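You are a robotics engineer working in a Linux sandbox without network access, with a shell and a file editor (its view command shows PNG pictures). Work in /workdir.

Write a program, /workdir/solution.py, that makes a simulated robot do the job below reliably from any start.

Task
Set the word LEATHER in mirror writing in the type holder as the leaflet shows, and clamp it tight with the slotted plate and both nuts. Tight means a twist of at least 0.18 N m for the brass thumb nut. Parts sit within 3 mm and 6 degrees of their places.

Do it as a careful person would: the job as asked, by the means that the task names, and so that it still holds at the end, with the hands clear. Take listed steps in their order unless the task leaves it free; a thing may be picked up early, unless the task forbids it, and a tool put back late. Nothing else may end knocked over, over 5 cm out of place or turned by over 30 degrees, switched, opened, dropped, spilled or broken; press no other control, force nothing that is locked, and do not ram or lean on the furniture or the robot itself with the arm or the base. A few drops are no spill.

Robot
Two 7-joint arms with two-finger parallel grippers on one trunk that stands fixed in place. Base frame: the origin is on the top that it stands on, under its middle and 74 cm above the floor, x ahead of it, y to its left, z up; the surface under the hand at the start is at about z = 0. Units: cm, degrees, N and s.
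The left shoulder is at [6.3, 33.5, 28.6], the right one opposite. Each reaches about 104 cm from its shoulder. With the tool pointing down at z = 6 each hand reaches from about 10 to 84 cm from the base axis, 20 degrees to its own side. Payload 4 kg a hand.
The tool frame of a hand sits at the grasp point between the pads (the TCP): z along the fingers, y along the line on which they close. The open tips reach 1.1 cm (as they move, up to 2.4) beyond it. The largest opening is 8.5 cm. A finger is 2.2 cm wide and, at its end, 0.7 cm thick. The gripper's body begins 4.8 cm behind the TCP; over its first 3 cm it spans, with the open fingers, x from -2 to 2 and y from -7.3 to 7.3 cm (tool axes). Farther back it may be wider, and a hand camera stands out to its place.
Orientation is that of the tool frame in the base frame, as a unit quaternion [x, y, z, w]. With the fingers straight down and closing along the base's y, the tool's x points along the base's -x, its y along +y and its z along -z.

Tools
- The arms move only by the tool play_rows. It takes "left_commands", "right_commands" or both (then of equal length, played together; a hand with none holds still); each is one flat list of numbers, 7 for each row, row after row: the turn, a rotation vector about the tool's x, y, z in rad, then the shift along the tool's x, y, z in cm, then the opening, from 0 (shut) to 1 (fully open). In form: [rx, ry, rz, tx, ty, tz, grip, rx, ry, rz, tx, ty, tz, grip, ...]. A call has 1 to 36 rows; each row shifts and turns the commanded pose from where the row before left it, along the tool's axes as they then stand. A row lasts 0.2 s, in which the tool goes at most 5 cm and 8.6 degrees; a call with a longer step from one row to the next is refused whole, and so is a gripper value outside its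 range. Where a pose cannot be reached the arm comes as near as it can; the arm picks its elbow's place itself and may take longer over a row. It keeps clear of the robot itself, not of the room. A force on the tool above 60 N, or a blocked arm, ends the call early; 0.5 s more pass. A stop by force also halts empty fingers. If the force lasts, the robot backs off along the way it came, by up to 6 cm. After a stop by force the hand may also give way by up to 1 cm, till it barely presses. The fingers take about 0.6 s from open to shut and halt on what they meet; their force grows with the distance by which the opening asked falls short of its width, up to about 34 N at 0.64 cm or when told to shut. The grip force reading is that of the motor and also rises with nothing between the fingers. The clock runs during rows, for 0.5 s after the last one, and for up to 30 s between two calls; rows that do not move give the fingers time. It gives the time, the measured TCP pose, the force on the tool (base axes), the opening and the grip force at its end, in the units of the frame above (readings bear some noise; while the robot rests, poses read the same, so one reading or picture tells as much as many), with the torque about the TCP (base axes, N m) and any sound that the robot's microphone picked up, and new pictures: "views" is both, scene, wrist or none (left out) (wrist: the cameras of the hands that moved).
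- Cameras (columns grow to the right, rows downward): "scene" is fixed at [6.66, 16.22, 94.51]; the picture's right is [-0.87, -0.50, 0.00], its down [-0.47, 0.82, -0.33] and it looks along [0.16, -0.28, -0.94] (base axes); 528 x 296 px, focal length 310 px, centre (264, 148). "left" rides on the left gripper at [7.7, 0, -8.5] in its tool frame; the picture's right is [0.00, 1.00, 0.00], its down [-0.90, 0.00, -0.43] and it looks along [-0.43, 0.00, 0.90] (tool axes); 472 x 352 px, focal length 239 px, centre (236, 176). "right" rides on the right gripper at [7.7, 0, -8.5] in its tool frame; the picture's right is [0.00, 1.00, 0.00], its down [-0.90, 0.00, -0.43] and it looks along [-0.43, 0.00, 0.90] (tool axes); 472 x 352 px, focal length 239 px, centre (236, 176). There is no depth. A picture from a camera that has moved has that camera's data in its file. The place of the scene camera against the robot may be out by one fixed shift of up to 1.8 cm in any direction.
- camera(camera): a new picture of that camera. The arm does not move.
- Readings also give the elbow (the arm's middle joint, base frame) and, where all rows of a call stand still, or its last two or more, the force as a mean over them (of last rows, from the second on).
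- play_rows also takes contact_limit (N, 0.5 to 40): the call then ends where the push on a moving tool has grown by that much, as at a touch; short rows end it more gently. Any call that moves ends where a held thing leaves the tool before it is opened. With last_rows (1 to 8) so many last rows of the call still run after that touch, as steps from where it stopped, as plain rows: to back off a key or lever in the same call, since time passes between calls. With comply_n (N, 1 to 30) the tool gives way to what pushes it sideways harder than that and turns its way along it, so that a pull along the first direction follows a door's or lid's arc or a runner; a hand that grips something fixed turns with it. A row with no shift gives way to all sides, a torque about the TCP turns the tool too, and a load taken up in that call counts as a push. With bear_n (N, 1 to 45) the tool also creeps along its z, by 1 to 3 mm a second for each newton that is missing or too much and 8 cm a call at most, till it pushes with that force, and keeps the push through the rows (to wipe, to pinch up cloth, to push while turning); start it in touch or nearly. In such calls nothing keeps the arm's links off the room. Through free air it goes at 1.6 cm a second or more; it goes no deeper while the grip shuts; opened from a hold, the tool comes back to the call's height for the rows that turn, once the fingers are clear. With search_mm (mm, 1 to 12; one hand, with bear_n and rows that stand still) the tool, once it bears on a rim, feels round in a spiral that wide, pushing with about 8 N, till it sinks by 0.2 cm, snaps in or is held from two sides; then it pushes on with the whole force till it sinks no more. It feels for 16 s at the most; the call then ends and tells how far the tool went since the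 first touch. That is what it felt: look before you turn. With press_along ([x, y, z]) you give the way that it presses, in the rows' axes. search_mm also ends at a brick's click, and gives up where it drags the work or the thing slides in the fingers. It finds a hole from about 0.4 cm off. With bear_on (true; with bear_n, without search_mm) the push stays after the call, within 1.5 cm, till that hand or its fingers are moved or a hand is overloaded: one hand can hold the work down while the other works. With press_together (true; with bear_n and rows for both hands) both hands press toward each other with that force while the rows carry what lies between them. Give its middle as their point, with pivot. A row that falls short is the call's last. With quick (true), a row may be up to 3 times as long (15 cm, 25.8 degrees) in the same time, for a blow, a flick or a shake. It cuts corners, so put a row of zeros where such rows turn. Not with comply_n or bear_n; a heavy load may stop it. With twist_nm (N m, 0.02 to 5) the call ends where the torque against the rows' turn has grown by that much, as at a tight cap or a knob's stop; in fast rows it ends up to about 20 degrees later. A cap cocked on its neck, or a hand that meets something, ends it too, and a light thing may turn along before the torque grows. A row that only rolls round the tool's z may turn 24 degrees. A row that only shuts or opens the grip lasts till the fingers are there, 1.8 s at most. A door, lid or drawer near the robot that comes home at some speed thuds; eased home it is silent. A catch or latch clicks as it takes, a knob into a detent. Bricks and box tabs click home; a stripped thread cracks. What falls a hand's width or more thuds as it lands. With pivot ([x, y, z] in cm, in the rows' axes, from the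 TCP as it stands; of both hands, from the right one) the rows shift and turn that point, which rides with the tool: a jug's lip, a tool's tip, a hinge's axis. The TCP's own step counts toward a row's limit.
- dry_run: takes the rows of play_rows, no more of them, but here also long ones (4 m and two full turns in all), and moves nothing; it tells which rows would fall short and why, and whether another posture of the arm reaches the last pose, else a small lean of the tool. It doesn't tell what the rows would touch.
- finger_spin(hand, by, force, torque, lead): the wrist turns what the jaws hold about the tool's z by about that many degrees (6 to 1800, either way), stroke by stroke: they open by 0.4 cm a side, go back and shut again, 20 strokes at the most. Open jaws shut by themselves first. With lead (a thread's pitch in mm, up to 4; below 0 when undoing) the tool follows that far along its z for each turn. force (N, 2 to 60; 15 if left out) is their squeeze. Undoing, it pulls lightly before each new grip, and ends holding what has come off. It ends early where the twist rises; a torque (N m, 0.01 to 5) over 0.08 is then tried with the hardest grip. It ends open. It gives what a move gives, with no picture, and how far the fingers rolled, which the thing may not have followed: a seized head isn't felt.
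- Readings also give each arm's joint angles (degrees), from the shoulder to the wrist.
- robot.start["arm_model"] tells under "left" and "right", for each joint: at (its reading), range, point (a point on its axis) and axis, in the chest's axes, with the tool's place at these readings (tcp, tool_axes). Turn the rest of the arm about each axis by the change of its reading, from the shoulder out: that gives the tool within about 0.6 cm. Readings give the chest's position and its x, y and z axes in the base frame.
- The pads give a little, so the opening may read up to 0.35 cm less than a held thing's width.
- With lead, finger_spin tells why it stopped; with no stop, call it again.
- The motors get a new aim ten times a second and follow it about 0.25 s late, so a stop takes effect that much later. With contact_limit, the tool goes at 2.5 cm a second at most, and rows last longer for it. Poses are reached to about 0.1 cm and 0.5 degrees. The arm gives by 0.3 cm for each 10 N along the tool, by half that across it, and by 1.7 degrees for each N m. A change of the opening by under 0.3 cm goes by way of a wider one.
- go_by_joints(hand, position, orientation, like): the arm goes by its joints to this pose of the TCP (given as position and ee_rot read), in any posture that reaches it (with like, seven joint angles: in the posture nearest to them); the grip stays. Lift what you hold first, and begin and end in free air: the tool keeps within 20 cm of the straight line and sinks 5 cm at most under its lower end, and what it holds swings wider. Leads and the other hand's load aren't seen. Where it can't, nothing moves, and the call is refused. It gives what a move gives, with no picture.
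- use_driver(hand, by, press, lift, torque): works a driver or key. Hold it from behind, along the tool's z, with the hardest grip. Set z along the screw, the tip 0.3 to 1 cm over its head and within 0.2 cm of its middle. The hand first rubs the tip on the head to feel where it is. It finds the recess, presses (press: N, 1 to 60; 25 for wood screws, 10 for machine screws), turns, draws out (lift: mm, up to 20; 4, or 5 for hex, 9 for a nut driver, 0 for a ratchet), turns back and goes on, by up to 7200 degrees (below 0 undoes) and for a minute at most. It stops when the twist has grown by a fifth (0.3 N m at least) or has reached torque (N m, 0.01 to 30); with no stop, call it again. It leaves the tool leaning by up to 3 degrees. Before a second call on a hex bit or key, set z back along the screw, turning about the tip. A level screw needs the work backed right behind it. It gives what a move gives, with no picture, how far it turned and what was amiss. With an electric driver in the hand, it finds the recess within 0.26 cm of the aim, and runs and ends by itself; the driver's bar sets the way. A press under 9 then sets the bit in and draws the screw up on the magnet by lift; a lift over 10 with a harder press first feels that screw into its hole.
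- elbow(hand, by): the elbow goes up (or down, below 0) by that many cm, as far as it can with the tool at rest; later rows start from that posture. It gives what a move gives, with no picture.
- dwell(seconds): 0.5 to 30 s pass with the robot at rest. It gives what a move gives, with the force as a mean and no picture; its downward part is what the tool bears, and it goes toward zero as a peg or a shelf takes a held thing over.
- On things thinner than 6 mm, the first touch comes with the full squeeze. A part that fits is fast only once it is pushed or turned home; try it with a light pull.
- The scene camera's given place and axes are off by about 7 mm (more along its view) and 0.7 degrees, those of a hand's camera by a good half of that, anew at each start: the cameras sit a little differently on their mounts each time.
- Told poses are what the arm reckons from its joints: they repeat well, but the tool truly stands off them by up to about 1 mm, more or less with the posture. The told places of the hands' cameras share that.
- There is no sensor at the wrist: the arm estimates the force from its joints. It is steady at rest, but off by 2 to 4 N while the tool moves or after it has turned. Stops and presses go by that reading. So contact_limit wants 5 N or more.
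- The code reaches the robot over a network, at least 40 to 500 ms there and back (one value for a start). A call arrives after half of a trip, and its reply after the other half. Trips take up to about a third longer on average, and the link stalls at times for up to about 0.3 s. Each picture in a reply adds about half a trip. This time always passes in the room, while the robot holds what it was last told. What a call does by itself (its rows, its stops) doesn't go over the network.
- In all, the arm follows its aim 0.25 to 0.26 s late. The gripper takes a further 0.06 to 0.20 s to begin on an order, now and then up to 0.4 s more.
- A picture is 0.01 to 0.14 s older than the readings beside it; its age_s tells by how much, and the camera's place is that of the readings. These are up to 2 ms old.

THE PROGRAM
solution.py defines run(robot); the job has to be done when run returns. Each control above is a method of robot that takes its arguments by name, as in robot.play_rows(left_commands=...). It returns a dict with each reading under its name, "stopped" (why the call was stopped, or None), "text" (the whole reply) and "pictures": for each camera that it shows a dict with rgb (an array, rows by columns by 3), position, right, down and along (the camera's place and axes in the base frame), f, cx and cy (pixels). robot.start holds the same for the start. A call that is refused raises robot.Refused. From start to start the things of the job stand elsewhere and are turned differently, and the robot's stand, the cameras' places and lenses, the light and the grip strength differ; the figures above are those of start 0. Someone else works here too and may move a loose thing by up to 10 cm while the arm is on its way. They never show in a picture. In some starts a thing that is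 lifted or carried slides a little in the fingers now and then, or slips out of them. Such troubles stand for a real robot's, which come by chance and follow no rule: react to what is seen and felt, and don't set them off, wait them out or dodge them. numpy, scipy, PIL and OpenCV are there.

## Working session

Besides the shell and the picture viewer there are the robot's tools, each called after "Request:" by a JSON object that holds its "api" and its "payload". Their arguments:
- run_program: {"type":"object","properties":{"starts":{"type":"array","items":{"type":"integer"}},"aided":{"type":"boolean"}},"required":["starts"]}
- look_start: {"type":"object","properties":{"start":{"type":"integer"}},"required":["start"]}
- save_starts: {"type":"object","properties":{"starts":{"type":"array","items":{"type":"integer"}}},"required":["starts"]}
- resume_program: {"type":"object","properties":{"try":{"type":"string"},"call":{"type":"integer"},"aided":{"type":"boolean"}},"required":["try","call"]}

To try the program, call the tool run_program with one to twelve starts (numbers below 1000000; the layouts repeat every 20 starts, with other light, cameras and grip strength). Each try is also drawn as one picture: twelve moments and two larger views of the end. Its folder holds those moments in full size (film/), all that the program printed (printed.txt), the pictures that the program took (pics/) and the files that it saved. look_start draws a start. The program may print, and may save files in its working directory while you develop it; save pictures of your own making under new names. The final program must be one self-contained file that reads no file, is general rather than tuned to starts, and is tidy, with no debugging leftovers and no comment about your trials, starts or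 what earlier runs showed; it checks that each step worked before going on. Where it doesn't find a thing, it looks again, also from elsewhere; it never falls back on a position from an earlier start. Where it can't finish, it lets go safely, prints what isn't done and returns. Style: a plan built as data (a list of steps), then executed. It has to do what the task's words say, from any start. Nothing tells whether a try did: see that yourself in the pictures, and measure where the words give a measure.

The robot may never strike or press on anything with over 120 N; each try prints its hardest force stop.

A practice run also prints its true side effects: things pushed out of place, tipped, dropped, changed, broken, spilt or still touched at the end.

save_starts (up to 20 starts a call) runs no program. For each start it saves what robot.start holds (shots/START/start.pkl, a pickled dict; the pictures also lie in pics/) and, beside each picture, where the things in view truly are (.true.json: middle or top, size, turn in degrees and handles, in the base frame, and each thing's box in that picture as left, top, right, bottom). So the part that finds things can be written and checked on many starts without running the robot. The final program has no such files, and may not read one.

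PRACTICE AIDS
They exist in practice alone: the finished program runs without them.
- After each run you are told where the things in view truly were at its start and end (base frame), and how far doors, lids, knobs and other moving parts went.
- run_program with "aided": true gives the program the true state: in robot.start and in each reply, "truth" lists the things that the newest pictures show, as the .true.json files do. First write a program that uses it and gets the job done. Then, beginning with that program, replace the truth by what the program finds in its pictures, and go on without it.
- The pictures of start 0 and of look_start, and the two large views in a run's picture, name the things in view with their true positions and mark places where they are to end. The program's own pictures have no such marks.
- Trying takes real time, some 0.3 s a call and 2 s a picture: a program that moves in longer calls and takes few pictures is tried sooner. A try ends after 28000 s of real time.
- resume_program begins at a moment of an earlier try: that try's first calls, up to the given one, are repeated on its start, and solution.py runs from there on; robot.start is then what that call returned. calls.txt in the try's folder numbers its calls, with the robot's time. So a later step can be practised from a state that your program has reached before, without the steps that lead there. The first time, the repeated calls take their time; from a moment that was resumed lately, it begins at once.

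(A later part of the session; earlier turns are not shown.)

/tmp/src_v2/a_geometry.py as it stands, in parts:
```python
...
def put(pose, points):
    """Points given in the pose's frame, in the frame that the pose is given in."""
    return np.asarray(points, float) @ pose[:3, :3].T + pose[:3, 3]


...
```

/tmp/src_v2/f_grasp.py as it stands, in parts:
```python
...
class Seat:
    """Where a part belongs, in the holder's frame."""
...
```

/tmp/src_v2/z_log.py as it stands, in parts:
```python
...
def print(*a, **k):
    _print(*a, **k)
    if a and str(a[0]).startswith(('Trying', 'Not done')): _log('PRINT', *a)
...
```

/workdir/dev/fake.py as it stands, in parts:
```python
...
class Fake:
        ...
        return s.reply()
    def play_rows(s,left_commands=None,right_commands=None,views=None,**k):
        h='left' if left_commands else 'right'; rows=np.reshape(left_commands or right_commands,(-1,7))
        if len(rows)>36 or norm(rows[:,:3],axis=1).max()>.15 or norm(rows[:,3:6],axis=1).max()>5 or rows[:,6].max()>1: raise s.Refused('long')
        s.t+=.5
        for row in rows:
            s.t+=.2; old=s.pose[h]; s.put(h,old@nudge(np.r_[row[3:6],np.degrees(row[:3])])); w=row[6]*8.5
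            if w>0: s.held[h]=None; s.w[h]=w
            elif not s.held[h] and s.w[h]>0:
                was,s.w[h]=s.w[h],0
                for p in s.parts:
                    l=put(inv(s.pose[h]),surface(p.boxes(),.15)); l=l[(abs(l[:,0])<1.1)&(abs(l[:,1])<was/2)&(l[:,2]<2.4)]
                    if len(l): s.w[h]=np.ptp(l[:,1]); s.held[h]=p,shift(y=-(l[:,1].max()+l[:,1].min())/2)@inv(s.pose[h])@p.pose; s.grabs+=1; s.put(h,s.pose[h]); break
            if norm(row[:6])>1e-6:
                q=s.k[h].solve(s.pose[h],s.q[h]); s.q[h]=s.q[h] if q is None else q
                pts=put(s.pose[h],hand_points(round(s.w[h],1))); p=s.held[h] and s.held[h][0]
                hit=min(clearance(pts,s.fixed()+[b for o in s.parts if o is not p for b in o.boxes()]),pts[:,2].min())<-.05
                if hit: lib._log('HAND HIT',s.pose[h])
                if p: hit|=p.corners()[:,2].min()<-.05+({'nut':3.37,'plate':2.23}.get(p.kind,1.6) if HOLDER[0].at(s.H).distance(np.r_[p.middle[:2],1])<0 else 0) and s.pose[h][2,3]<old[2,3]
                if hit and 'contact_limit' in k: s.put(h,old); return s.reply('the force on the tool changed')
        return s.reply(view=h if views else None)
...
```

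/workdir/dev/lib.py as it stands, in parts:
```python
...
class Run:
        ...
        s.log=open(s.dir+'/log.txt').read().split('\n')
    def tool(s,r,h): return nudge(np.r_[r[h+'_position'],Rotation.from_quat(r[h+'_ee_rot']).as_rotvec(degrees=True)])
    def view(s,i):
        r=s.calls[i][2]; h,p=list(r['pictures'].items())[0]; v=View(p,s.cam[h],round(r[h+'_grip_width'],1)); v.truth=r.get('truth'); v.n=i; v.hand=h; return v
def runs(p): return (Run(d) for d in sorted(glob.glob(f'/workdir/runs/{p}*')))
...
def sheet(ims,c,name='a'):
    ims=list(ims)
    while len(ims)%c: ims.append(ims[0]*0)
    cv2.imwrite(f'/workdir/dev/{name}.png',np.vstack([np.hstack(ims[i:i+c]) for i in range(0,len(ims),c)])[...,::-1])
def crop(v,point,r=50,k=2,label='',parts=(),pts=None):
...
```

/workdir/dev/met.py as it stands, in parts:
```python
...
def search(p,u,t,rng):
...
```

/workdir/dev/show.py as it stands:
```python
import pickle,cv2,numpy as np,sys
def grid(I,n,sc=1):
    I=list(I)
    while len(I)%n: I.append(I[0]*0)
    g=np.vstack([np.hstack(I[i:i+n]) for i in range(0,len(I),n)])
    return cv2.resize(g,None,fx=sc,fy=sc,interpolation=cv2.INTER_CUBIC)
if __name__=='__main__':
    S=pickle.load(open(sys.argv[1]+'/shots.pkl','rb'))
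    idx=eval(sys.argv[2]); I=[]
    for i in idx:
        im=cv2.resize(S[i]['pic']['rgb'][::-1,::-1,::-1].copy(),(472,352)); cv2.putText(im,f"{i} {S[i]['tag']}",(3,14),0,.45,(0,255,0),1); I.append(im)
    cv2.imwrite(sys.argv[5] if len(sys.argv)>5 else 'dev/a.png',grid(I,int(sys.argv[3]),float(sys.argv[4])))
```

```bash
cd /workdir/dev; for s in 128 137 138; do echo == $s; grep -E "blocked|hardest" ../runs/015_start$s/log.txt | grep -v PRINT | cut -c1-420 | head -5; done; python - <<'E'
from lib import *
for r in runs('015'):
    e=[(rep['right_elbow'][1],i) for i,(n,k,rep) in enumerate(r.calls) if isinstance(rep,dict)]
    l=[(rep['left_elbow'][1],i) for i,(n,k,rep) in enumerate(r.calls) if isinstance(rep,dict)]
    print(r.name,r.holder['left'][:2,3].round(),'min right elbow y',min(e),'max left',max(l),'start',r.start['right_elbow'], [(i,rep['right_elbow'],rep['right_joint angles']) for i,(n,k,rep) in enumerate(r.calls) if isinstance(rep,dict) and 'blocked' in (rep['stopped'] or '')][:2])
    print('   ',[l for l in r.calls[-1][2]['text'].split('\n') if 'hardest' in l or 'stops so' in l])
E
```

```text
== 128
676  go_by_joints {'hand': 'right', 'position': [37.537771226746415, -30.482264360995348, 10.746276627711627], 'orientation': [0.0009980025009839245, 0.99999950199538, -6.111002841855082e-20, 6.123230946337948e-17], 'like': [-15.263950926400241, 22.53810329633285, -25.0, 126.14423252326009, 16.672550575267508, 34.37531491843808, 157.96968201367122]} [37.2, -27.6, 10.3] [-0.5, -0.4, -1.1] 1.95 [the right upper arm lea
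677  TROUBLE examine the right arm did not get where it was sent: stopped (right hand): the arm was blocked (upper arm on something outside); the commanded pose is now the measured one
677  go_by_joints {'hand': 'right', 'position': [37.61766319665494, -30.4577726422271, 10.746276627711627], 'orientation': [-0.007005792450746537, 0.9999754591349416, 4.289810650148719e-19, 6.123083726277556e-17], 'like': [-15.214736554528628, 22.617917182227302, -25.0, 126.00440607807553, 16.69929073933153, 34.445657705681185, 158.8382741945794]} [37.4, -27.4, 10.4] [-1.4, 2.2, 1.1] 1.95 [the right upper arm leant o
678  TROUBLE examine the right arm did not get where it was sent: stopped (right hand): the arm was blocked (upper arm on something outside); the commanded pose is now the measured one
678  go_by_joints {'hand': 'right', 'position': [37.6375631690488, -30.45145363793976, 10.746276627711627], 'orientation': [-0.009005588799319028, 0.9999594488629914, 5.514332748761652e-19, 6.122985691636069e-17], 'like': [-15.202105618138404, 22.63781294621836, -25.0, 125.96952821262823, 16.705932920611644, 34.46321094898411, 159.05500587981146]} [37.6, -28.4, 10.7] [-0.4, 1.4, 0.6] 1.95 [the right upper arm leant o
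== 137
432  play_rows {} [26.7, -13.8, 15.8] [1.2, 4.3, -3.3] 1.80 [the right upper arm leant on something, up to 49 N hardest press of base, trunk or arm so far: 45 N stops so far: 1 stopped in row 7 (right hand): the arm was blocked (upper arm on somet]
433  TROUBLE set_down the right arm did not get where it was sent: stopped in row 7 (right hand): the arm was blocked (upper arm on something outside); the commanded pose is now the measured one
441  go_by_joints {'hand': 'right', 'position': [24.110822015995904, 2.256490257428865, 43.267890600835266], 'orientation': [0.7324987297064269, 0.5004319437528273, 0.381181560120896, -0.2602193284020962], 'like': [52.153634605394785, -22.485640635604852, 0.0, 124.28080104084711, -30.09880399366537, 27.642464992385896, 36.85548601546216]} [22.4, 1.2, 40.9] [-0.3, 3.3, -6.9] 1.80 [the right upper arm leant on somethin
442  TROUBLE set_down the right arm did not get where it was sent: stopped (right hand): the arm was blocked (upper arm on something outside); the commanded pose is now the measured one
444  go_by_joints {'hand': 'right', 'position': [27.911135537489095, 6.34866133145195, 43.26607224373528], 'orientation': [0.7545007241485835, 0.46638819237651147, 0.3927669658461387, -0.24278554695667406], 'like': [57.21977418510187, -14.526679106478042, 0.0, 119.80702047144541, -14.693053386932206, 20.499958153064085, 17.380276317001773]} [24.6, 4.2, 42.4] [0.7, 2.8, -6.4] 1.80 [the right upper arm leant on somethi
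== 138
348  go_by_joints {'hand': 'right', 'position': [31.73151566281776, -29.812026703447067, 10.05], 'orientation': [0.4206056083727012, 0.9072435848246214, -2.5754665599852686e-17, 5.555264761012214e-17], 'like': [-32.391757977736205, 24.409894717312284, -50.0, 135.662201832098, 35.329602797572306, 33.17547206308353, 84.63107184743899]} [33.1, -24.5, 10.7] [0.5, -1.6, -0.7] 8.53 [the right upper arm leant on something, 
349  TROUBLE examine the right arm did not get where it was sent: stopped (right hand): the arm was blocked (upper arm on something outside); the commanded pose is now the measured one
368  play_rows {'contact_limit': 6} [19.9, -4.2, 6.1] [0.1, -0.1, 0.1] 2.39 [hardest press of base, trunk or arm so far: 49 N stops so far: 1 stopped in row 9 (right hand): the force on the tool changed by as muc]
369  finger_spin {'hand': 'right', 'by': 720, 'force': 15, 'torque': 0.28, 'lead': 1} [20.0, -4.1, 5.9] [-0.2, -1.8, -1.2] 3.72 [hardest press of base, trunk or arm so far: 49 N stops so far: 1 fingers rolled: 720.0 strokes: 5]
416  play_rows {'contact_limit': 6} [19.9, 13.0, 6.1] [-1.5, 1.4, -0.7] 2.39 [hardest press of base, trunk or arm so far: 49 N stops so far: 1 stopped in row 9 (right hand): the force on the tool changed by as muc]
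122 [30. -0.] min right elbow y (-34.22, 181) max left (35.1, 8) start [23.21, -29.31, 66.79] []
    []
123 [30.  5.] min right elbow y (-36.71, 0) max left (36.9, 399) start [16.19, -36.71, 69.31] []
    []
124 [30. -6.] min right elbow y (-43.11, 0) max left (35.1, 9) start [18.91, -43.11, 67.29] []
    []
126 [25. -1.] min right elbow y (-34.09, 362) max left (35.12, 8) start [27.31, -9.89, 56.62] []
    []
127 [20.  4.] min right elbow y (-34.2, 1) max left (35.19, 9) start [16.3, -19.11, 66.88] []
    []
128 [30.  4.] min right elbow y (-37.12, 678) max left (34.99, 9) start [15.28, -4.19, 57.88] [(676, [22.2, -37.11, 67.19], [-12.1, 23.8, -27.4, 126.2, 18.8, 34.0, 151.7]), (677, [22.3, -37.08, 67.2], [-12.0, 23.9, -27.8, 125.7, 18.8, 34.5, 151.6])]
    ['hardest press of base, trunk or arm so far: 60 N', 'stops so far: 5']
129 [30.  4.] min right elbow y (-36.31, 0) max left (35.1, 8) start [20.2, -36.31, 68.08] []
    []
131 [30.  4.] min right elbow y (-34.02, 418) max left (60.42, 93) start [23.91, -7.41, 56.9] []
    []
132 [30.  5.] min right elbow y (-33.78, 295) max left (36.91, 509) start [30.3, -28.9, 62.69] []
    []
133 [30.  4.] min right elbow y (-35.9, 0) max left (35.09, 8) start [11.4, -35.9, 70.21] []
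    []
137 [20.  4.] min right elbow y (-39.21, 441) max left (35.2, 8) start [9.49, -11.21, 64.4] [(432, [27.8, -36.1, 64.4], [-6.6, 31.5, 4.1, 135.9, -56.2, 63.0, 169.5]), (441, [2.09, -39.21, 70.01], [53.6, -10.0, -0.3, 103.6, -14.4, 61.1, 34.0])]
    ['hardest press of base, trunk or arm so far: 60 N', 'stops so far: 3']
138 [20.  4.] min right elbow y (-37.39, 348) max left (35.11, 9) start [23.59, -20.3, 64.7] [(348, [22.1, -37.39, 67.2], [-13.0, 23.9, -41.0, 129.7, 28.7, 37.3, 73.8])]
    ['hardest press of base, trunk or arm so far: 49 N', 'stops so far: 1']
```

View /workdir/runs/015_start128/film.png

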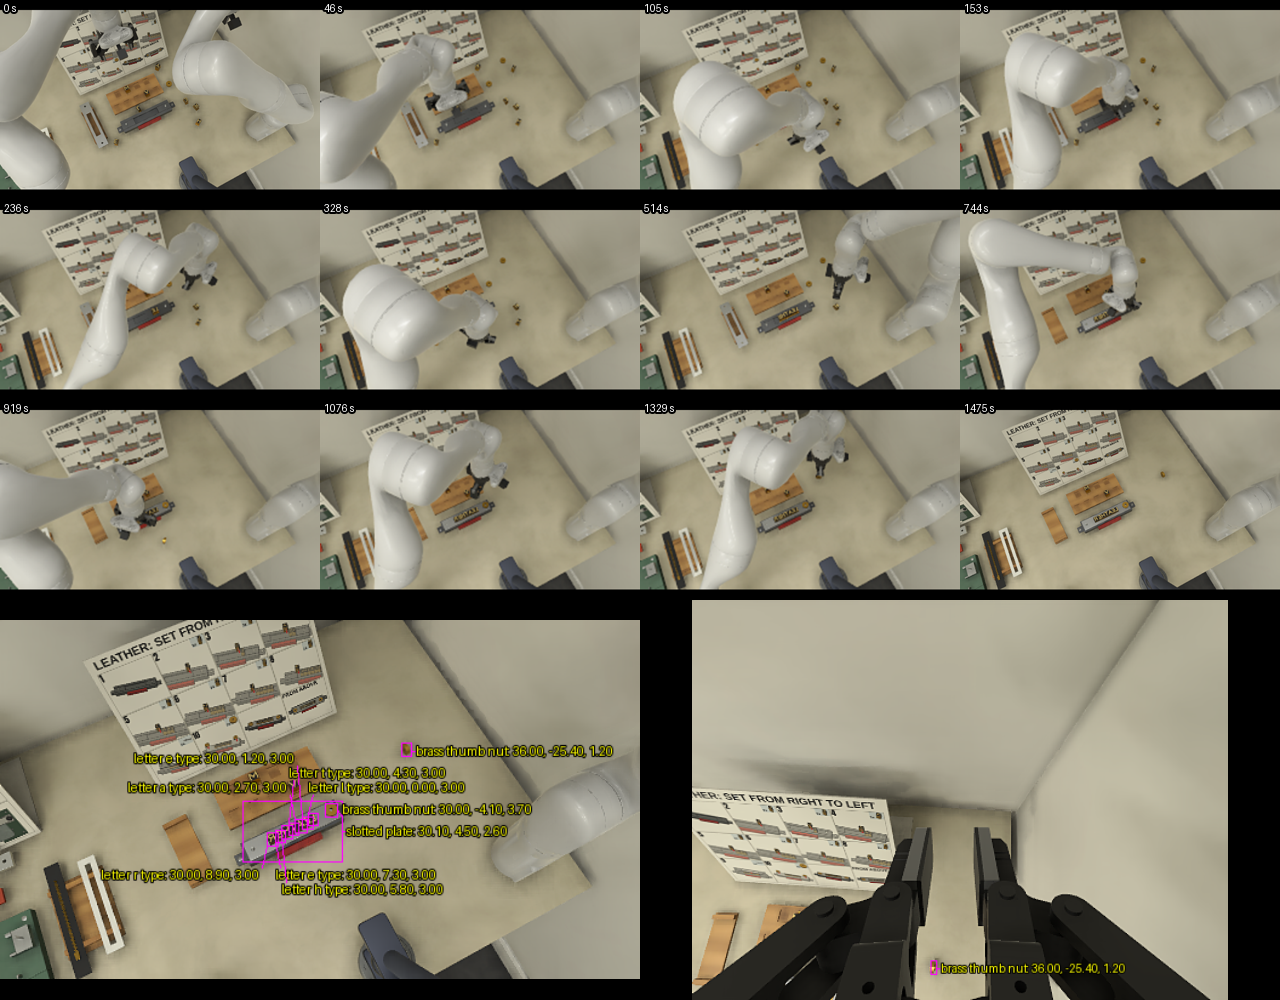

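```bash
cd /workdir/dev; awk '/STEP start the left nut/{f=1} f' ../runs/015_start128/log.txt | grep -vE "settled|route|holder" | cut -c1-250 | head -75
```

```text
328 STEP start the left nut t 755.10
332 examine  nut<46.32 -21.24 0.08 y-0.0> -> nut<46.30 -21.23 0.00 y-0.0> (0.5s)
332 plan_move  nut<46.30 -21.23 0.00 y-0.0> Seat(nut -8.60) -> [left Grasp(<0.00 0.00 2.74 y0.0v> w2.5 o4.1 c1.65) <-8.60 0.00 3.37 y45.0> True] (0.2s)
332 > pick  nut<46.30 -21.23 0.00 y-0.0> Grasp(<0.00 0.00 2.74 y0.0v> w2.5 o4.1 c1.65)
335     truth brass[46.2, -21.1, 0.6]-26.0/0
338    truth brass[46.2, -21.1, 0.6]-24.0/0
339 load V338 nut<-0.08 -0.01 2.74 y0.0v> at <46.23 -21.21 -0.06 y-0.1 t0.3> moved 0.08
340 > insert  Seat(nut -8.60) <-8.60 0.00 3.37 y45.0>
345     truth brass[30.0, 13.0, 6.1]-69.0/1
346  load V345 nut<-0.08 -0.01 2.76 y0.0v> at <30.08 12.94 5.43 y-45.2 t0.1> moved 0.02
348  play_rows {'contact_limit': 6} [30.2, 13.0, 6.3] [0.0, -0.5, -0.7] 2.40 [stopped in row 8 (left hand): the force on the tool changed by as much]
349  finger_spin {'hand': 'left', 'by': 720, 'force': 15, 'torque': 0.28, 'lead': 1} [30.2, 12.9, 6.3] [-1.1, 0.1, -0.3] 0.00 [fingers rolled: 220.0 strokes: 2 stopped: the grip shut on nothing]
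358 examine  nut<30.11 12.97 3.36 y-45.0> -> None (0.8s)
359     truth plate[36.5, 24.8, 0.7]-87.0/0
362 examine  ?<32.20 20.63 0.00 y0.0> -> None (0.3s)
365     truth r typ[30.0, 8.9, 3.0]-90.0/0
374  fit_fallen [V363 V365 V367 V369 V371 V373] [35.6, 12.2, 1.4] [nut] -> nut<35.14 11.91 1.17 y143.3 t91.0> (0.4s)
374 examine  ?<35.39 12.33 0.00 y0.0> -> nut<35.14 11.91 1.17 y143.3 t91.0> (1.4s)
374 plan_move  nut<35.14 11.91 1.17 y143.3 t91.0> Seat(nut -8.60) -> [left Grasp(<-2.83 0.76 0.55 y75.0 t90.0> w1.1 o2.7 c0.82) <17.70 2.02 1.30 y143.3 t91.0> False] (2.9s)
374 > pick  nut<35.14 11.91 1.17 y143.3 t91.0> Grasp(<-2.83 0.76 0.55 y75.0 t90.0> w1.1 o2.7 c0.82)
377     truth brass[35.5, 12.5, 1.2]133.0/90
381 > set_down  <17.70 2.02 1.30 y143.3 t91.0>
387  play_rows {'contact_limit': 6} [17.8, 2.8, 4.2] [1.7, 1.4, 0.0] 1.07 [stopped in row 9 (left hand): the force on the tool changed by as much]
404  fit_fallen [V393 V395 V397 V399 V401 V403] [17.9, 2.5, 1.3] [nut] -> nut<17.63 2.07 1.08 y91.5 t88.9> (0.4s)
404 examine  nut<17.70 2.02 1.30 y143.3 t91.0> -> nut<17.63 2.07 1.08 y91.5 t88.9> (1.6s)
404 plan_move  nut<17.63 2.07 1.08 y91.5 t88.9> Seat(nut -8.60) -> [left Grasp(<-2.12 0.00 0.55 y90.0 t90.0> w1.1 o2.7 c0.61) <15.75 0.86 1.25 y-8.5 t88.9> False] (1.1s)
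404 > pick  nut<17.63 2.07 1.08 y91.5 t88.9> Grasp(<-2.12 0.00 0.55 y90.0 t90.0> w1.1 o2.7 c0.61)
407     truth brass[18.0, 2.5, 1.2]136.0/90
411 > set_down  <15.75 0.86 1.25 y-8.5 t88.9>
429  fit_fallen [V420 V422 V424 V426 V428] [16.1, 0.5, 1.3] [nut] -> nut<16.42 -0.03 1.18 y-138.0 t90.7> (0.3s)
429 examine  nut<15.75 0.86 1.25 y-8.5 t88.9> -> nut<16.42 -0.03 1.18 y-138.0 t90.7> (1.1s)
429 plan_move  nut<16.42 -0.03 1.18 y-138.0 t90.7> Seat(nut -8.60) -> [left Grasp(<-2.12 0.00 0.55 y90.0 t90.0> w1.1 o2.7 c0.61) <34.39 -18.04 1.29 y-138.0 t90.7> False] (1.6s)
429 > pick  nut<16.42 -0.03 1.18 y-138.0 t90.7> Grasp(<-2.12 0.00 0.55 y90.0 t90.0> w1.1 o2.7 c0.61)
432     truth brass[16.0, 0.4, 1.2]37.0/90
436 > set_down  <34.39 -18.04 1.29 y-138.0 t90.7>
456  fit_fallen [V445 V447 V449 V451 V453 V455] [33.9, -17.7, 1.4] [nut] -> nut<34.34 -18.14 1.17 y-118.9 t91.4> (0.4s)
456 examine  nut<34.39 -18.04 1.29 y-138.0 t90.7> -> nut<34.34 -18.14 1.17 y-118.9 t91.4> (1.2s)
456 plan_move  nut<34.34 -18.14 1.17 y-118.9 t91.4> Seat(nut -8.60) -> [left Grasp(<-2.12 0.00 0.55 y90.0 t90.0> w1.1 o2.7 c0.61) <40.39 -16.05 1.29 y-118.9 t91.4> False] (0.5s)
456 > pick  nut<34.34 -18.14 1.17 y-118.9 t91.4> Grasp(<-2.12 0.00 0.55 y90.0 t90.0> w1.1 o2.7 c0.61)
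459     truth brass[34.0, -17.6, 1.2]38.0/90
463 > set_down  <40.39 -16.05 1.29 y-118.9 t91.4>
481  fit_fallen [V472 V474 V476 V478 V480] [40.1, -15.6, 1.3] [nut] -> nut<40.52 -16.08 1.14 y-1.5 t93.5> (0.3s)
481 examine  nut<40.39 -16.05 1.29 y-118.9 t91.4> -> nut<40.52 -16.08 1.14 y-1.5 t93.5> (1.2s)
481 plan_move  nut<40.52 -16.08 1.14 y-1.5 t93.5> Seat(nut -8.60) -> [left Grasp(<-2.12 0.00 0.55 y90.0 t90.0> w1.1 o2.7 c0.61) <38.37 -26.05 1.33 y-1.5 t93.5> False] (0.6s)
481 > pick  nut<40.52 -16.08 1.14 y-1.5 t93.5> Grasp(<-2.12 0.00 0.55 y90.0 t90.0> w1.1 o2.7 c0.61)
484     truth brass[40.2, -15.6, 1.2]37.0/90
488 > set_down  <38.37 -26.05 1.33 y-1.5 t93.5>
506  fit_fallen [V497 V499 V501 V503 V505] [38.1, -25.6, 1.3] [nut] -> nut<38.43 -26.07 1.14 y76.6 t86.1> (0.3s)
506 examine  nut<38.37 -26.05 1.33 y-1.5 t93.5> -> nut<38.43 -26.07 1.14 y76.6 t86.1> (1.2s)
506 plan_move  nut<38.43 -26.07 1.14 y76.6 t86.1> Seat(nut -8.60) -> [left Grasp(<-2.12 0.00 0.55 y90.0 t90.0> w1.1 o2.7 c0.61) <38.37 -26.05 1.27 y76.6 t86.1> False] (0.4s)
506 > pick  nut<38.43 -26.07 1.14 y76.6 t86.1> Grasp(<-2.12 0.00 0.55 y90.0 t90.0> w1.1 o2.7 c0.61)
509     truth brass[38.1, -25.6, 1.2]36.0/90
513 > set_down  <38.37 -26.05 1.27 y76.6 t86.1>
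531  fit_fallen [V522 V524 V526 V528 V530] [38.0, -25.5, 1.3] [nut] -> nut<38.41 -25.92 1.19 y76.2 t87.2> (0.3s)
531 examine  nut<38.37 -26.05 1.27 y76.6 t86.1> -> nut<38.41 -25.92 1.19 y76.2 t87.2> (1.1s)
531 plan_move  nut<38.41 -25.92 1.19 y76.2 t87.2> Seat(nut -8.60) -> [left Grasp(<-2.12 0.00 0.55 y90.0 t90.0> w1.1 o2.7 c0.61) <34.41 -18.03 1.26 y76.2 t87.2> False] (0.4s)
531 > pick  nut<38.41 -25.92 1.19 y76.2 t87.2> Grasp(<-2.12 0.00 0.55 y90.0 t90.0> w1.1 o2.7 c0.61)
534     truth brass[38.0, -25.4, 1.2]36.0/90
538 > set_down  <34.41 -18.03 1.26 y76.2 t87.2>
558  fit_fallen [V547 V549 V551 V553 V555 V557] [33.8, -17.7, 1.3] [nut] -> nut<34.29 -18.10 1.15 y-90.0 t92.3> (0.4s)
558 examine  nut<34.41 -18.03 1.26 y76.2 t87.2> -> nut<34.29 -18.10 1.15 y-90.0 t92.3> (1.2s)
558 plan_move  nut<34.29 -18.10 1.15 y-90.0 t92.3> Seat(nut -8.60) -> [left Grasp(<-2.12 0.00 0.55 y90.0 t90.0> w1.1 o2.7 c0.61) <32.61 -11.51 1.30 y-30.0 t92.3> False] (1.3s)
558 > pick  nut<34.29 -18.10 1.15 y-90.0 t92.3> Grasp(<-2.12 0.00 0.55 y90.0 t90.0> w1.1 o2.7 c0.61)
561     truth brass[33.9, -17.6, 1.2]40.0/90
565 > set_down  <32.61 -11.51 1.30 y-30.0 t92.3>
580     truth brass[30.0, -4.1, 3.7]141.0/0
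585  fit_fallen [V574 V576 V578 V580 V582 V584] [32.0, -11.8, 1.4] [nut] -> nut<31.48 -11.75 1.17 y104.5 t91.5> (0.4s)
585 examine  nut<32.61 -11.51 1.30 y-30.0 t92.3> -> nut<31.48 -11.75 1.17 y104.5 t91.5> (1.4s)
585 plan_move  nut<31.48 -11.75 1.17 y104.5 t91.5> Seat(nut -8.60) -> [left Grasp(<-2.05 0.55 0.55 y75.0 t90.0> w1.1 o2.7 c0.61) <39.59 -15.33 1.32 y64.5 t91.5> False] (1.1s)
585 > pick  nut<31.48 -11.75 1.17 y104.5 t91.5> Grasp(<-2.05 0.55 0.55 y75.0 t90.0> w1.1 o2.7 c0.61)
588     truth brass[32.1, -11.5, 1.2]99.0/90
592 > set_down  <39.59 -15.33 1.32 y64.5 t91.5>
598 PRINT Trying to start the left nut: the nut is still not in its place
610  fit_fallen [V601 V603 V605 V607 V609] [40.0, -15.6, 1.3] [nut] -> nut<40.47 -15.94 1.16 y-26.6 t93.3> (0.3s)
610 examine  nut<39.59 -15.33 1.32 y64.5 t91.5> -> nut<40.47 -15.94 1.16 y-26.6 t93.3> (1.0s)
```

```bash
cd /workdir/dev; awk '$1>=332 && $1<=349' ../runs/015_start128/log.txt | cut -c1-200; grep -E "calibrated| holder " ../runs/015_start128/log.txt | cut -c1-150; python - <<'E'
from lib import *
r=Run('015_start128'); ims=[]
for ids,c in (([363,365,367,369,371,373],(35.5,12.5,1.2)),([445,447,449,451,453,455],(34,-17.6,1.2))):
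    V=[r.view(i) for i in ids]
    ims+=[crop(v,c,35,3,v.n) for v in V]
    for v in V:
        v.rgb=np.dstack([v.brass*255]*3).astype(np.float32); ims.append(crop(v,c,35,3))
sheet(ims,6)
E
```

```text
332  settled  [V329 V331] nut<46.27 -21.23 0.01 y-0.0> -> nut<46.30 -21.23 0.00 y-0.0> (0.0s)
332 examine  nut<46.32 -21.24 0.08 y-0.0> -> nut<46.30 -21.23 0.00 y-0.0> (0.5s)
332 plan_move  nut<46.30 -21.23 0.00 y-0.0> Seat(nut -8.60) -> [left Grasp(<0.00 0.00 2.74 y0.0v> w2.5 o4.1 c1.65) <-8.60 0.00 3.37 y45.0> True] (0.2s)
332 > pick  nut<46.30 -21.23 0.00 y-0.0> Grasp(<0.00 0.00 2.74 y0.0v> w2.5 o4.1 c1.65)
335     truth brass[46.2, -21.1, 0.6]-26.0/0
338    truth brass[46.2, -21.1, 0.6]-24.0/0
339 load V338 nut<-0.08 -0.01 2.74 y0.0v> at <46.23 -21.21 -0.06 y-0.1 t0.3> moved 0.08
340 > insert  Seat(nut -8.60) <-8.60 0.00 3.37 y45.0>
340  route  [46.3, -21.2, 4.7] [30.1, 12.9, 6.1] -> [[27.1, -11.6, 0.0], [19.1, 4.4, 0.0]] (0.3s)
345     truth brass[30.0, 13.0, 6.1]-69.0/1
346  load V345 nut<-0.08 -0.01 2.76 y0.0v> at <30.08 12.94 5.43 y-45.2 t0.1> moved 0.02
346  holder [V345] <30.11 4.37 -0.01 y-90.0>
348  play_rows {'contact_limit': 6} [30.2, 13.0, 6.3] [0.0, -0.5, -0.7] 2.40 [stopped in row 8 (left hand): the force on the tool changed by as much]
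349  finger_spin {'hand': 'left', 'by': 720, 'force': 15, 'torque': 0.28, 'lead': 1} [30.2, 12.9, 6.3] [-1.1, 0.1, -0.3] 0.00 [fingers rolled: 220.0 strokes: 2 stopped: the grip shut on nothing]
 20 calibrated left <30.08 4.40 0.00 y-90.1> [-0.3, 0.2, 0.5] [0.1, 0.1, 0.3]
 54  holder [V53] <30.08 4.40 -0.00 y-90.1>
 65  holder [V62 V64] <30.08 4.38 0.01 y-90.1>
 84  holder [V83] <30.08 4.38 0.00 y-90.1>
 95  holder [V92 V94] <30.06 4.37 0.01 y-90.1>
134  holder [V133] <30.07 4.39 0.00 y-90.0>
145  holder [V142 V144] <30.08 4.42 0.00 y-90.1>
164  holder [V163] <30.08 4.40 0.00 y-90.0>
175  holder [V172 V174] <30.08 4.39 0.01 y-90.1>
193  holder [V192] <30.09 4.40 -0.00 y-90.1>
204  holder [V201 V203] <30.08 4.43 0.00 y-90.1>
215  calibrated right <29.90 4.49 0.00 y-89.7> [0.3, 0.1, 0.2] [-0.3, 0.1, 0.1]
232  holder [V231] <29.93 4.50 0.00 y-89.7>
243  holder [V240 V242] <29.92 4.49 0.01 y-89.7>
260  holder [V259] <30.08 4.37 -0.00 y-90.1>
271  holder [V268 V270] <30.07 4.39 0.01 y-90.0>
275  holder [V272 V274] <30.07 4.36 0.01 y-90.1>
275  holder [V272 V274] <30.07 4.36 0.01 y-90.1>
275  holder [V272 V274] <30.07 4.36 0.01 y-90.1>
275  holder [V272 V274] <30.07 4.36 0.01 y-90.1>
275  holder [V272 V274] <30.07 4.36 0.01 y-90.1>
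275  holder [V272 V274] <30.07 4.36 0.01 y-90.1>
275  holder [V272 V274] <30.07 4.36 0.01 y-90.1>
290  holder [V289] <30.08 4.42 0.00 y-90.1>
301  holder [V298 V300] <30.08 4.38 0.01 y-90.1>
316  holder [V315] <30.09 4.39 -0.00 y-90.1>
328  holder [V325 V327] <30.07 4.44 -0.00 y-90.1>
346  holder [V345] <30.11 4.37 -0.01 y-90.0>
```

View /workdir/dev/a.png

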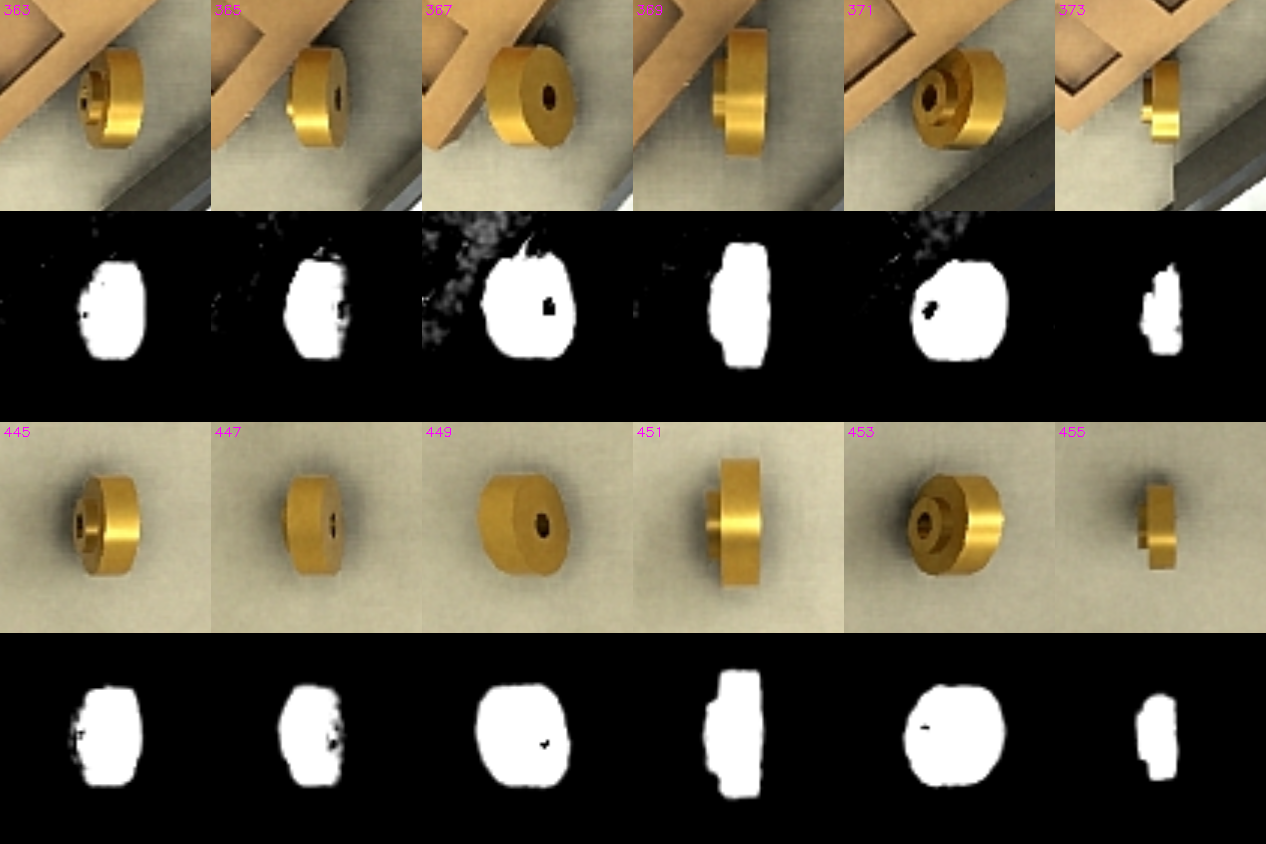

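```bash
cd /workdir/dev; cat > nuts.py <<'E'
from lib import *
import re
ims=[]
for r in runs(sys.argv[1]):
    L=r.log
    for j,l in enumerate(L):
        if '> insert  Seat(nut' in l:
            seg=L[j-3:j+14]; loads=[x for x in seg if ' load V' in x][:2]
            i=next((int(x.split()[0]) for x in seg if "'contact_limit': 6" in x),None)
            if i is None or len(loads)<2: continue
            rep=r.calls[i][2]; h='left' if 'left_commands' in r.calls[i][1] else 'right'
            print(r.name,h,i,[re.search(r'nut<(.*?) y',x)[1] for x in loads],'z',rep[h+'_position'][2],'F',rep[h+'_force'],r.calls[i+1][0],r.calls[i+1][2][h+'_position'],np.round(np.array(r.calls[i+1][2][h+'_position'])-rep[h+'_position'],2))
            if len(ims)<24:
              for x in loads:
                v=r.view(int(re.search(r'V(\d+)',x)[1])); ims.append(crop(v,put(v.tool,(0,0,2.2)),35,3,f'{r.name} {v.n}'))
sheet(ims,6)
E
python nuts.py 015
```

```text
122 left 419 ['0.02 -0.02 2.74', '0.02 -0.02 2.76'] z 6.17 F [-0.1, 0.8, 0.9] finger_spin [29.98, 8.03, 6.02] [-0.02 -0.05 -0.15]
123 left 382 ['0.03 -0.00 2.74', '0.03 -0.00 2.74'] z 6.21 F [0.0, 0.2, 0.5] finger_spin [29.97, 13.15, 6.08] [-0.01  0.06 -0.13]
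124 left 348 ['0.03 0.02 2.74', '0.03 0.02 2.74'] z 6.23 F [-0.4, -1.0, 0.5] finger_spin [30.01, 3.05, 6.02] [ 0.09 -0.1  -0.21]
126 right 353 ['0.04 -0.00 2.74', '0.04 -0.00 2.74'] z 6.1 F [2.2, -0.9, 0.1] finger_spin [24.96, -9.23, 5.92] [ 0.11  0.07 -0.18]
126 left 383 ['-0.05 -0.00 2.74', '-0.05 -0.00 2.74'] z 6.12 F [0.2, 0.2, -0.2] finger_spin [24.99, 8.1, 5.94] [-0.01  0.04 -0.18]
127 left 310 ['0.04 -0.01 2.74', '0.04 -0.01 2.74'] z 6.2 F [0.6, 1.0, 1.5] finger_spin [19.99, -4.16, 6.03] [-0.05  0.01 -0.17]
127 right 362 ['-0.03 -0.02 2.74', '-0.03 -0.02 2.73'] z 6.07 F [-0.8, -0.8, 0.6] finger_spin [20.02, 12.98, 5.93] [ 0.01 -0.01 -0.14]
128 left 318 ['-0.07 -0.01 2.74', '-0.07 -0.01 2.74'] z 6.42 F [-1.0, -0.2, -0.4] play_rows [30.05, -4.18, 5.97] [-0.07  0.11 -0.45]
128 left 348 ['-0.08 -0.01 2.74', '-0.08 -0.01 2.76'] z 6.34 F [0.0, -0.5, -0.7] finger_spin [30.17, 12.94, 6.29] [ 0.02 -0.03 -0.05]
129 right 370 ['-0.07 -0.01 2.74', '-0.07 -0.01 2.75'] z 6.12 F [0.9, 0.9, 1.0] finger_spin [30.01, -4.06, 5.86] [-0.03  0.02 -0.26]
129 right 396 ['-0.14 -0.00 2.74', '-0.14 0.00 2.77'] z 6.13 F [-2.2, 0.0, 1.1] finger_spin [29.98, 13.09, 5.96] [-0.09 -0.09 -0.17]
131 right 395 ['-0.03 -0.02 2.74', '-0.03 -0.01 2.74'] z 6.21 F [0.0, -0.5, -0.8] finger_spin [29.98, -4.02, 6.03] [ 0.03  0.   -0.18]
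131 left 438 ['0.05 0.00 2.74', '0.05 -0.00 2.74'] z 6.16 F [-0.9, -2.2, -0.2] finger_spin [30.06, 13.08, 5.97] [ 0.01  0.04 -0.19]
132 left 445 ['-0.04 0.01 2.74', '-0.04 0.02 2.73'] z 6.09 F [-0.7, 0.7, 1.2] finger_spin [30.03, -4.16, 5.88] [ 0.   -0.01 -0.21]
132 left 493 ['0.00 0.01 2.74', '0.00 0.01 2.74'] z 6.15 F [-0.8, 0.2, 0.3] finger_spin [30.02, 13.07, 5.92] [-0.02 -0.02 -0.23]
133 right 324 ['-0.01 -0.00 2.74', '-0.01 -0.00 2.74'] z 6.15 F [-0.1, -0.8, -0.8] finger_spin [30.0, -4.09, 5.91] [-0.01 -0.02 -0.24]
133 right 394 ['-0.03 -0.00 2.74', '-0.03 -0.01 2.74'] z 6.11 F [-1.6, 0.9, 0.5] finger_spin [30.02, 13.1, 5.97] [ 0.02 -0.03 -0.14]
137 right 526 ['0.01 0.02 2.74', '0.01 0.03 2.74'] z 6.11 F [-0.3, 0.7, 0.0] finger_spin [19.96, -4.14, 5.88] [ 0.    0.04 -0.23]
138 right 368 ['0.07 -0.01 2.74', '0.07 -0.01 2.74'] z 6.12 F [0.1, -0.1, 0.1] finger_spin [19.98, -4.13, 5.87] [ 0.07  0.04 -0.25]
138 right 416 ['0.07 -0.01 2.74', '0.07 -0.01 2.74'] z 6.08 F [-1.5, 1.4, -0.7] finger_spin [19.95, 13.11, 5.94] [ 0.02  0.12 -0.14]
```

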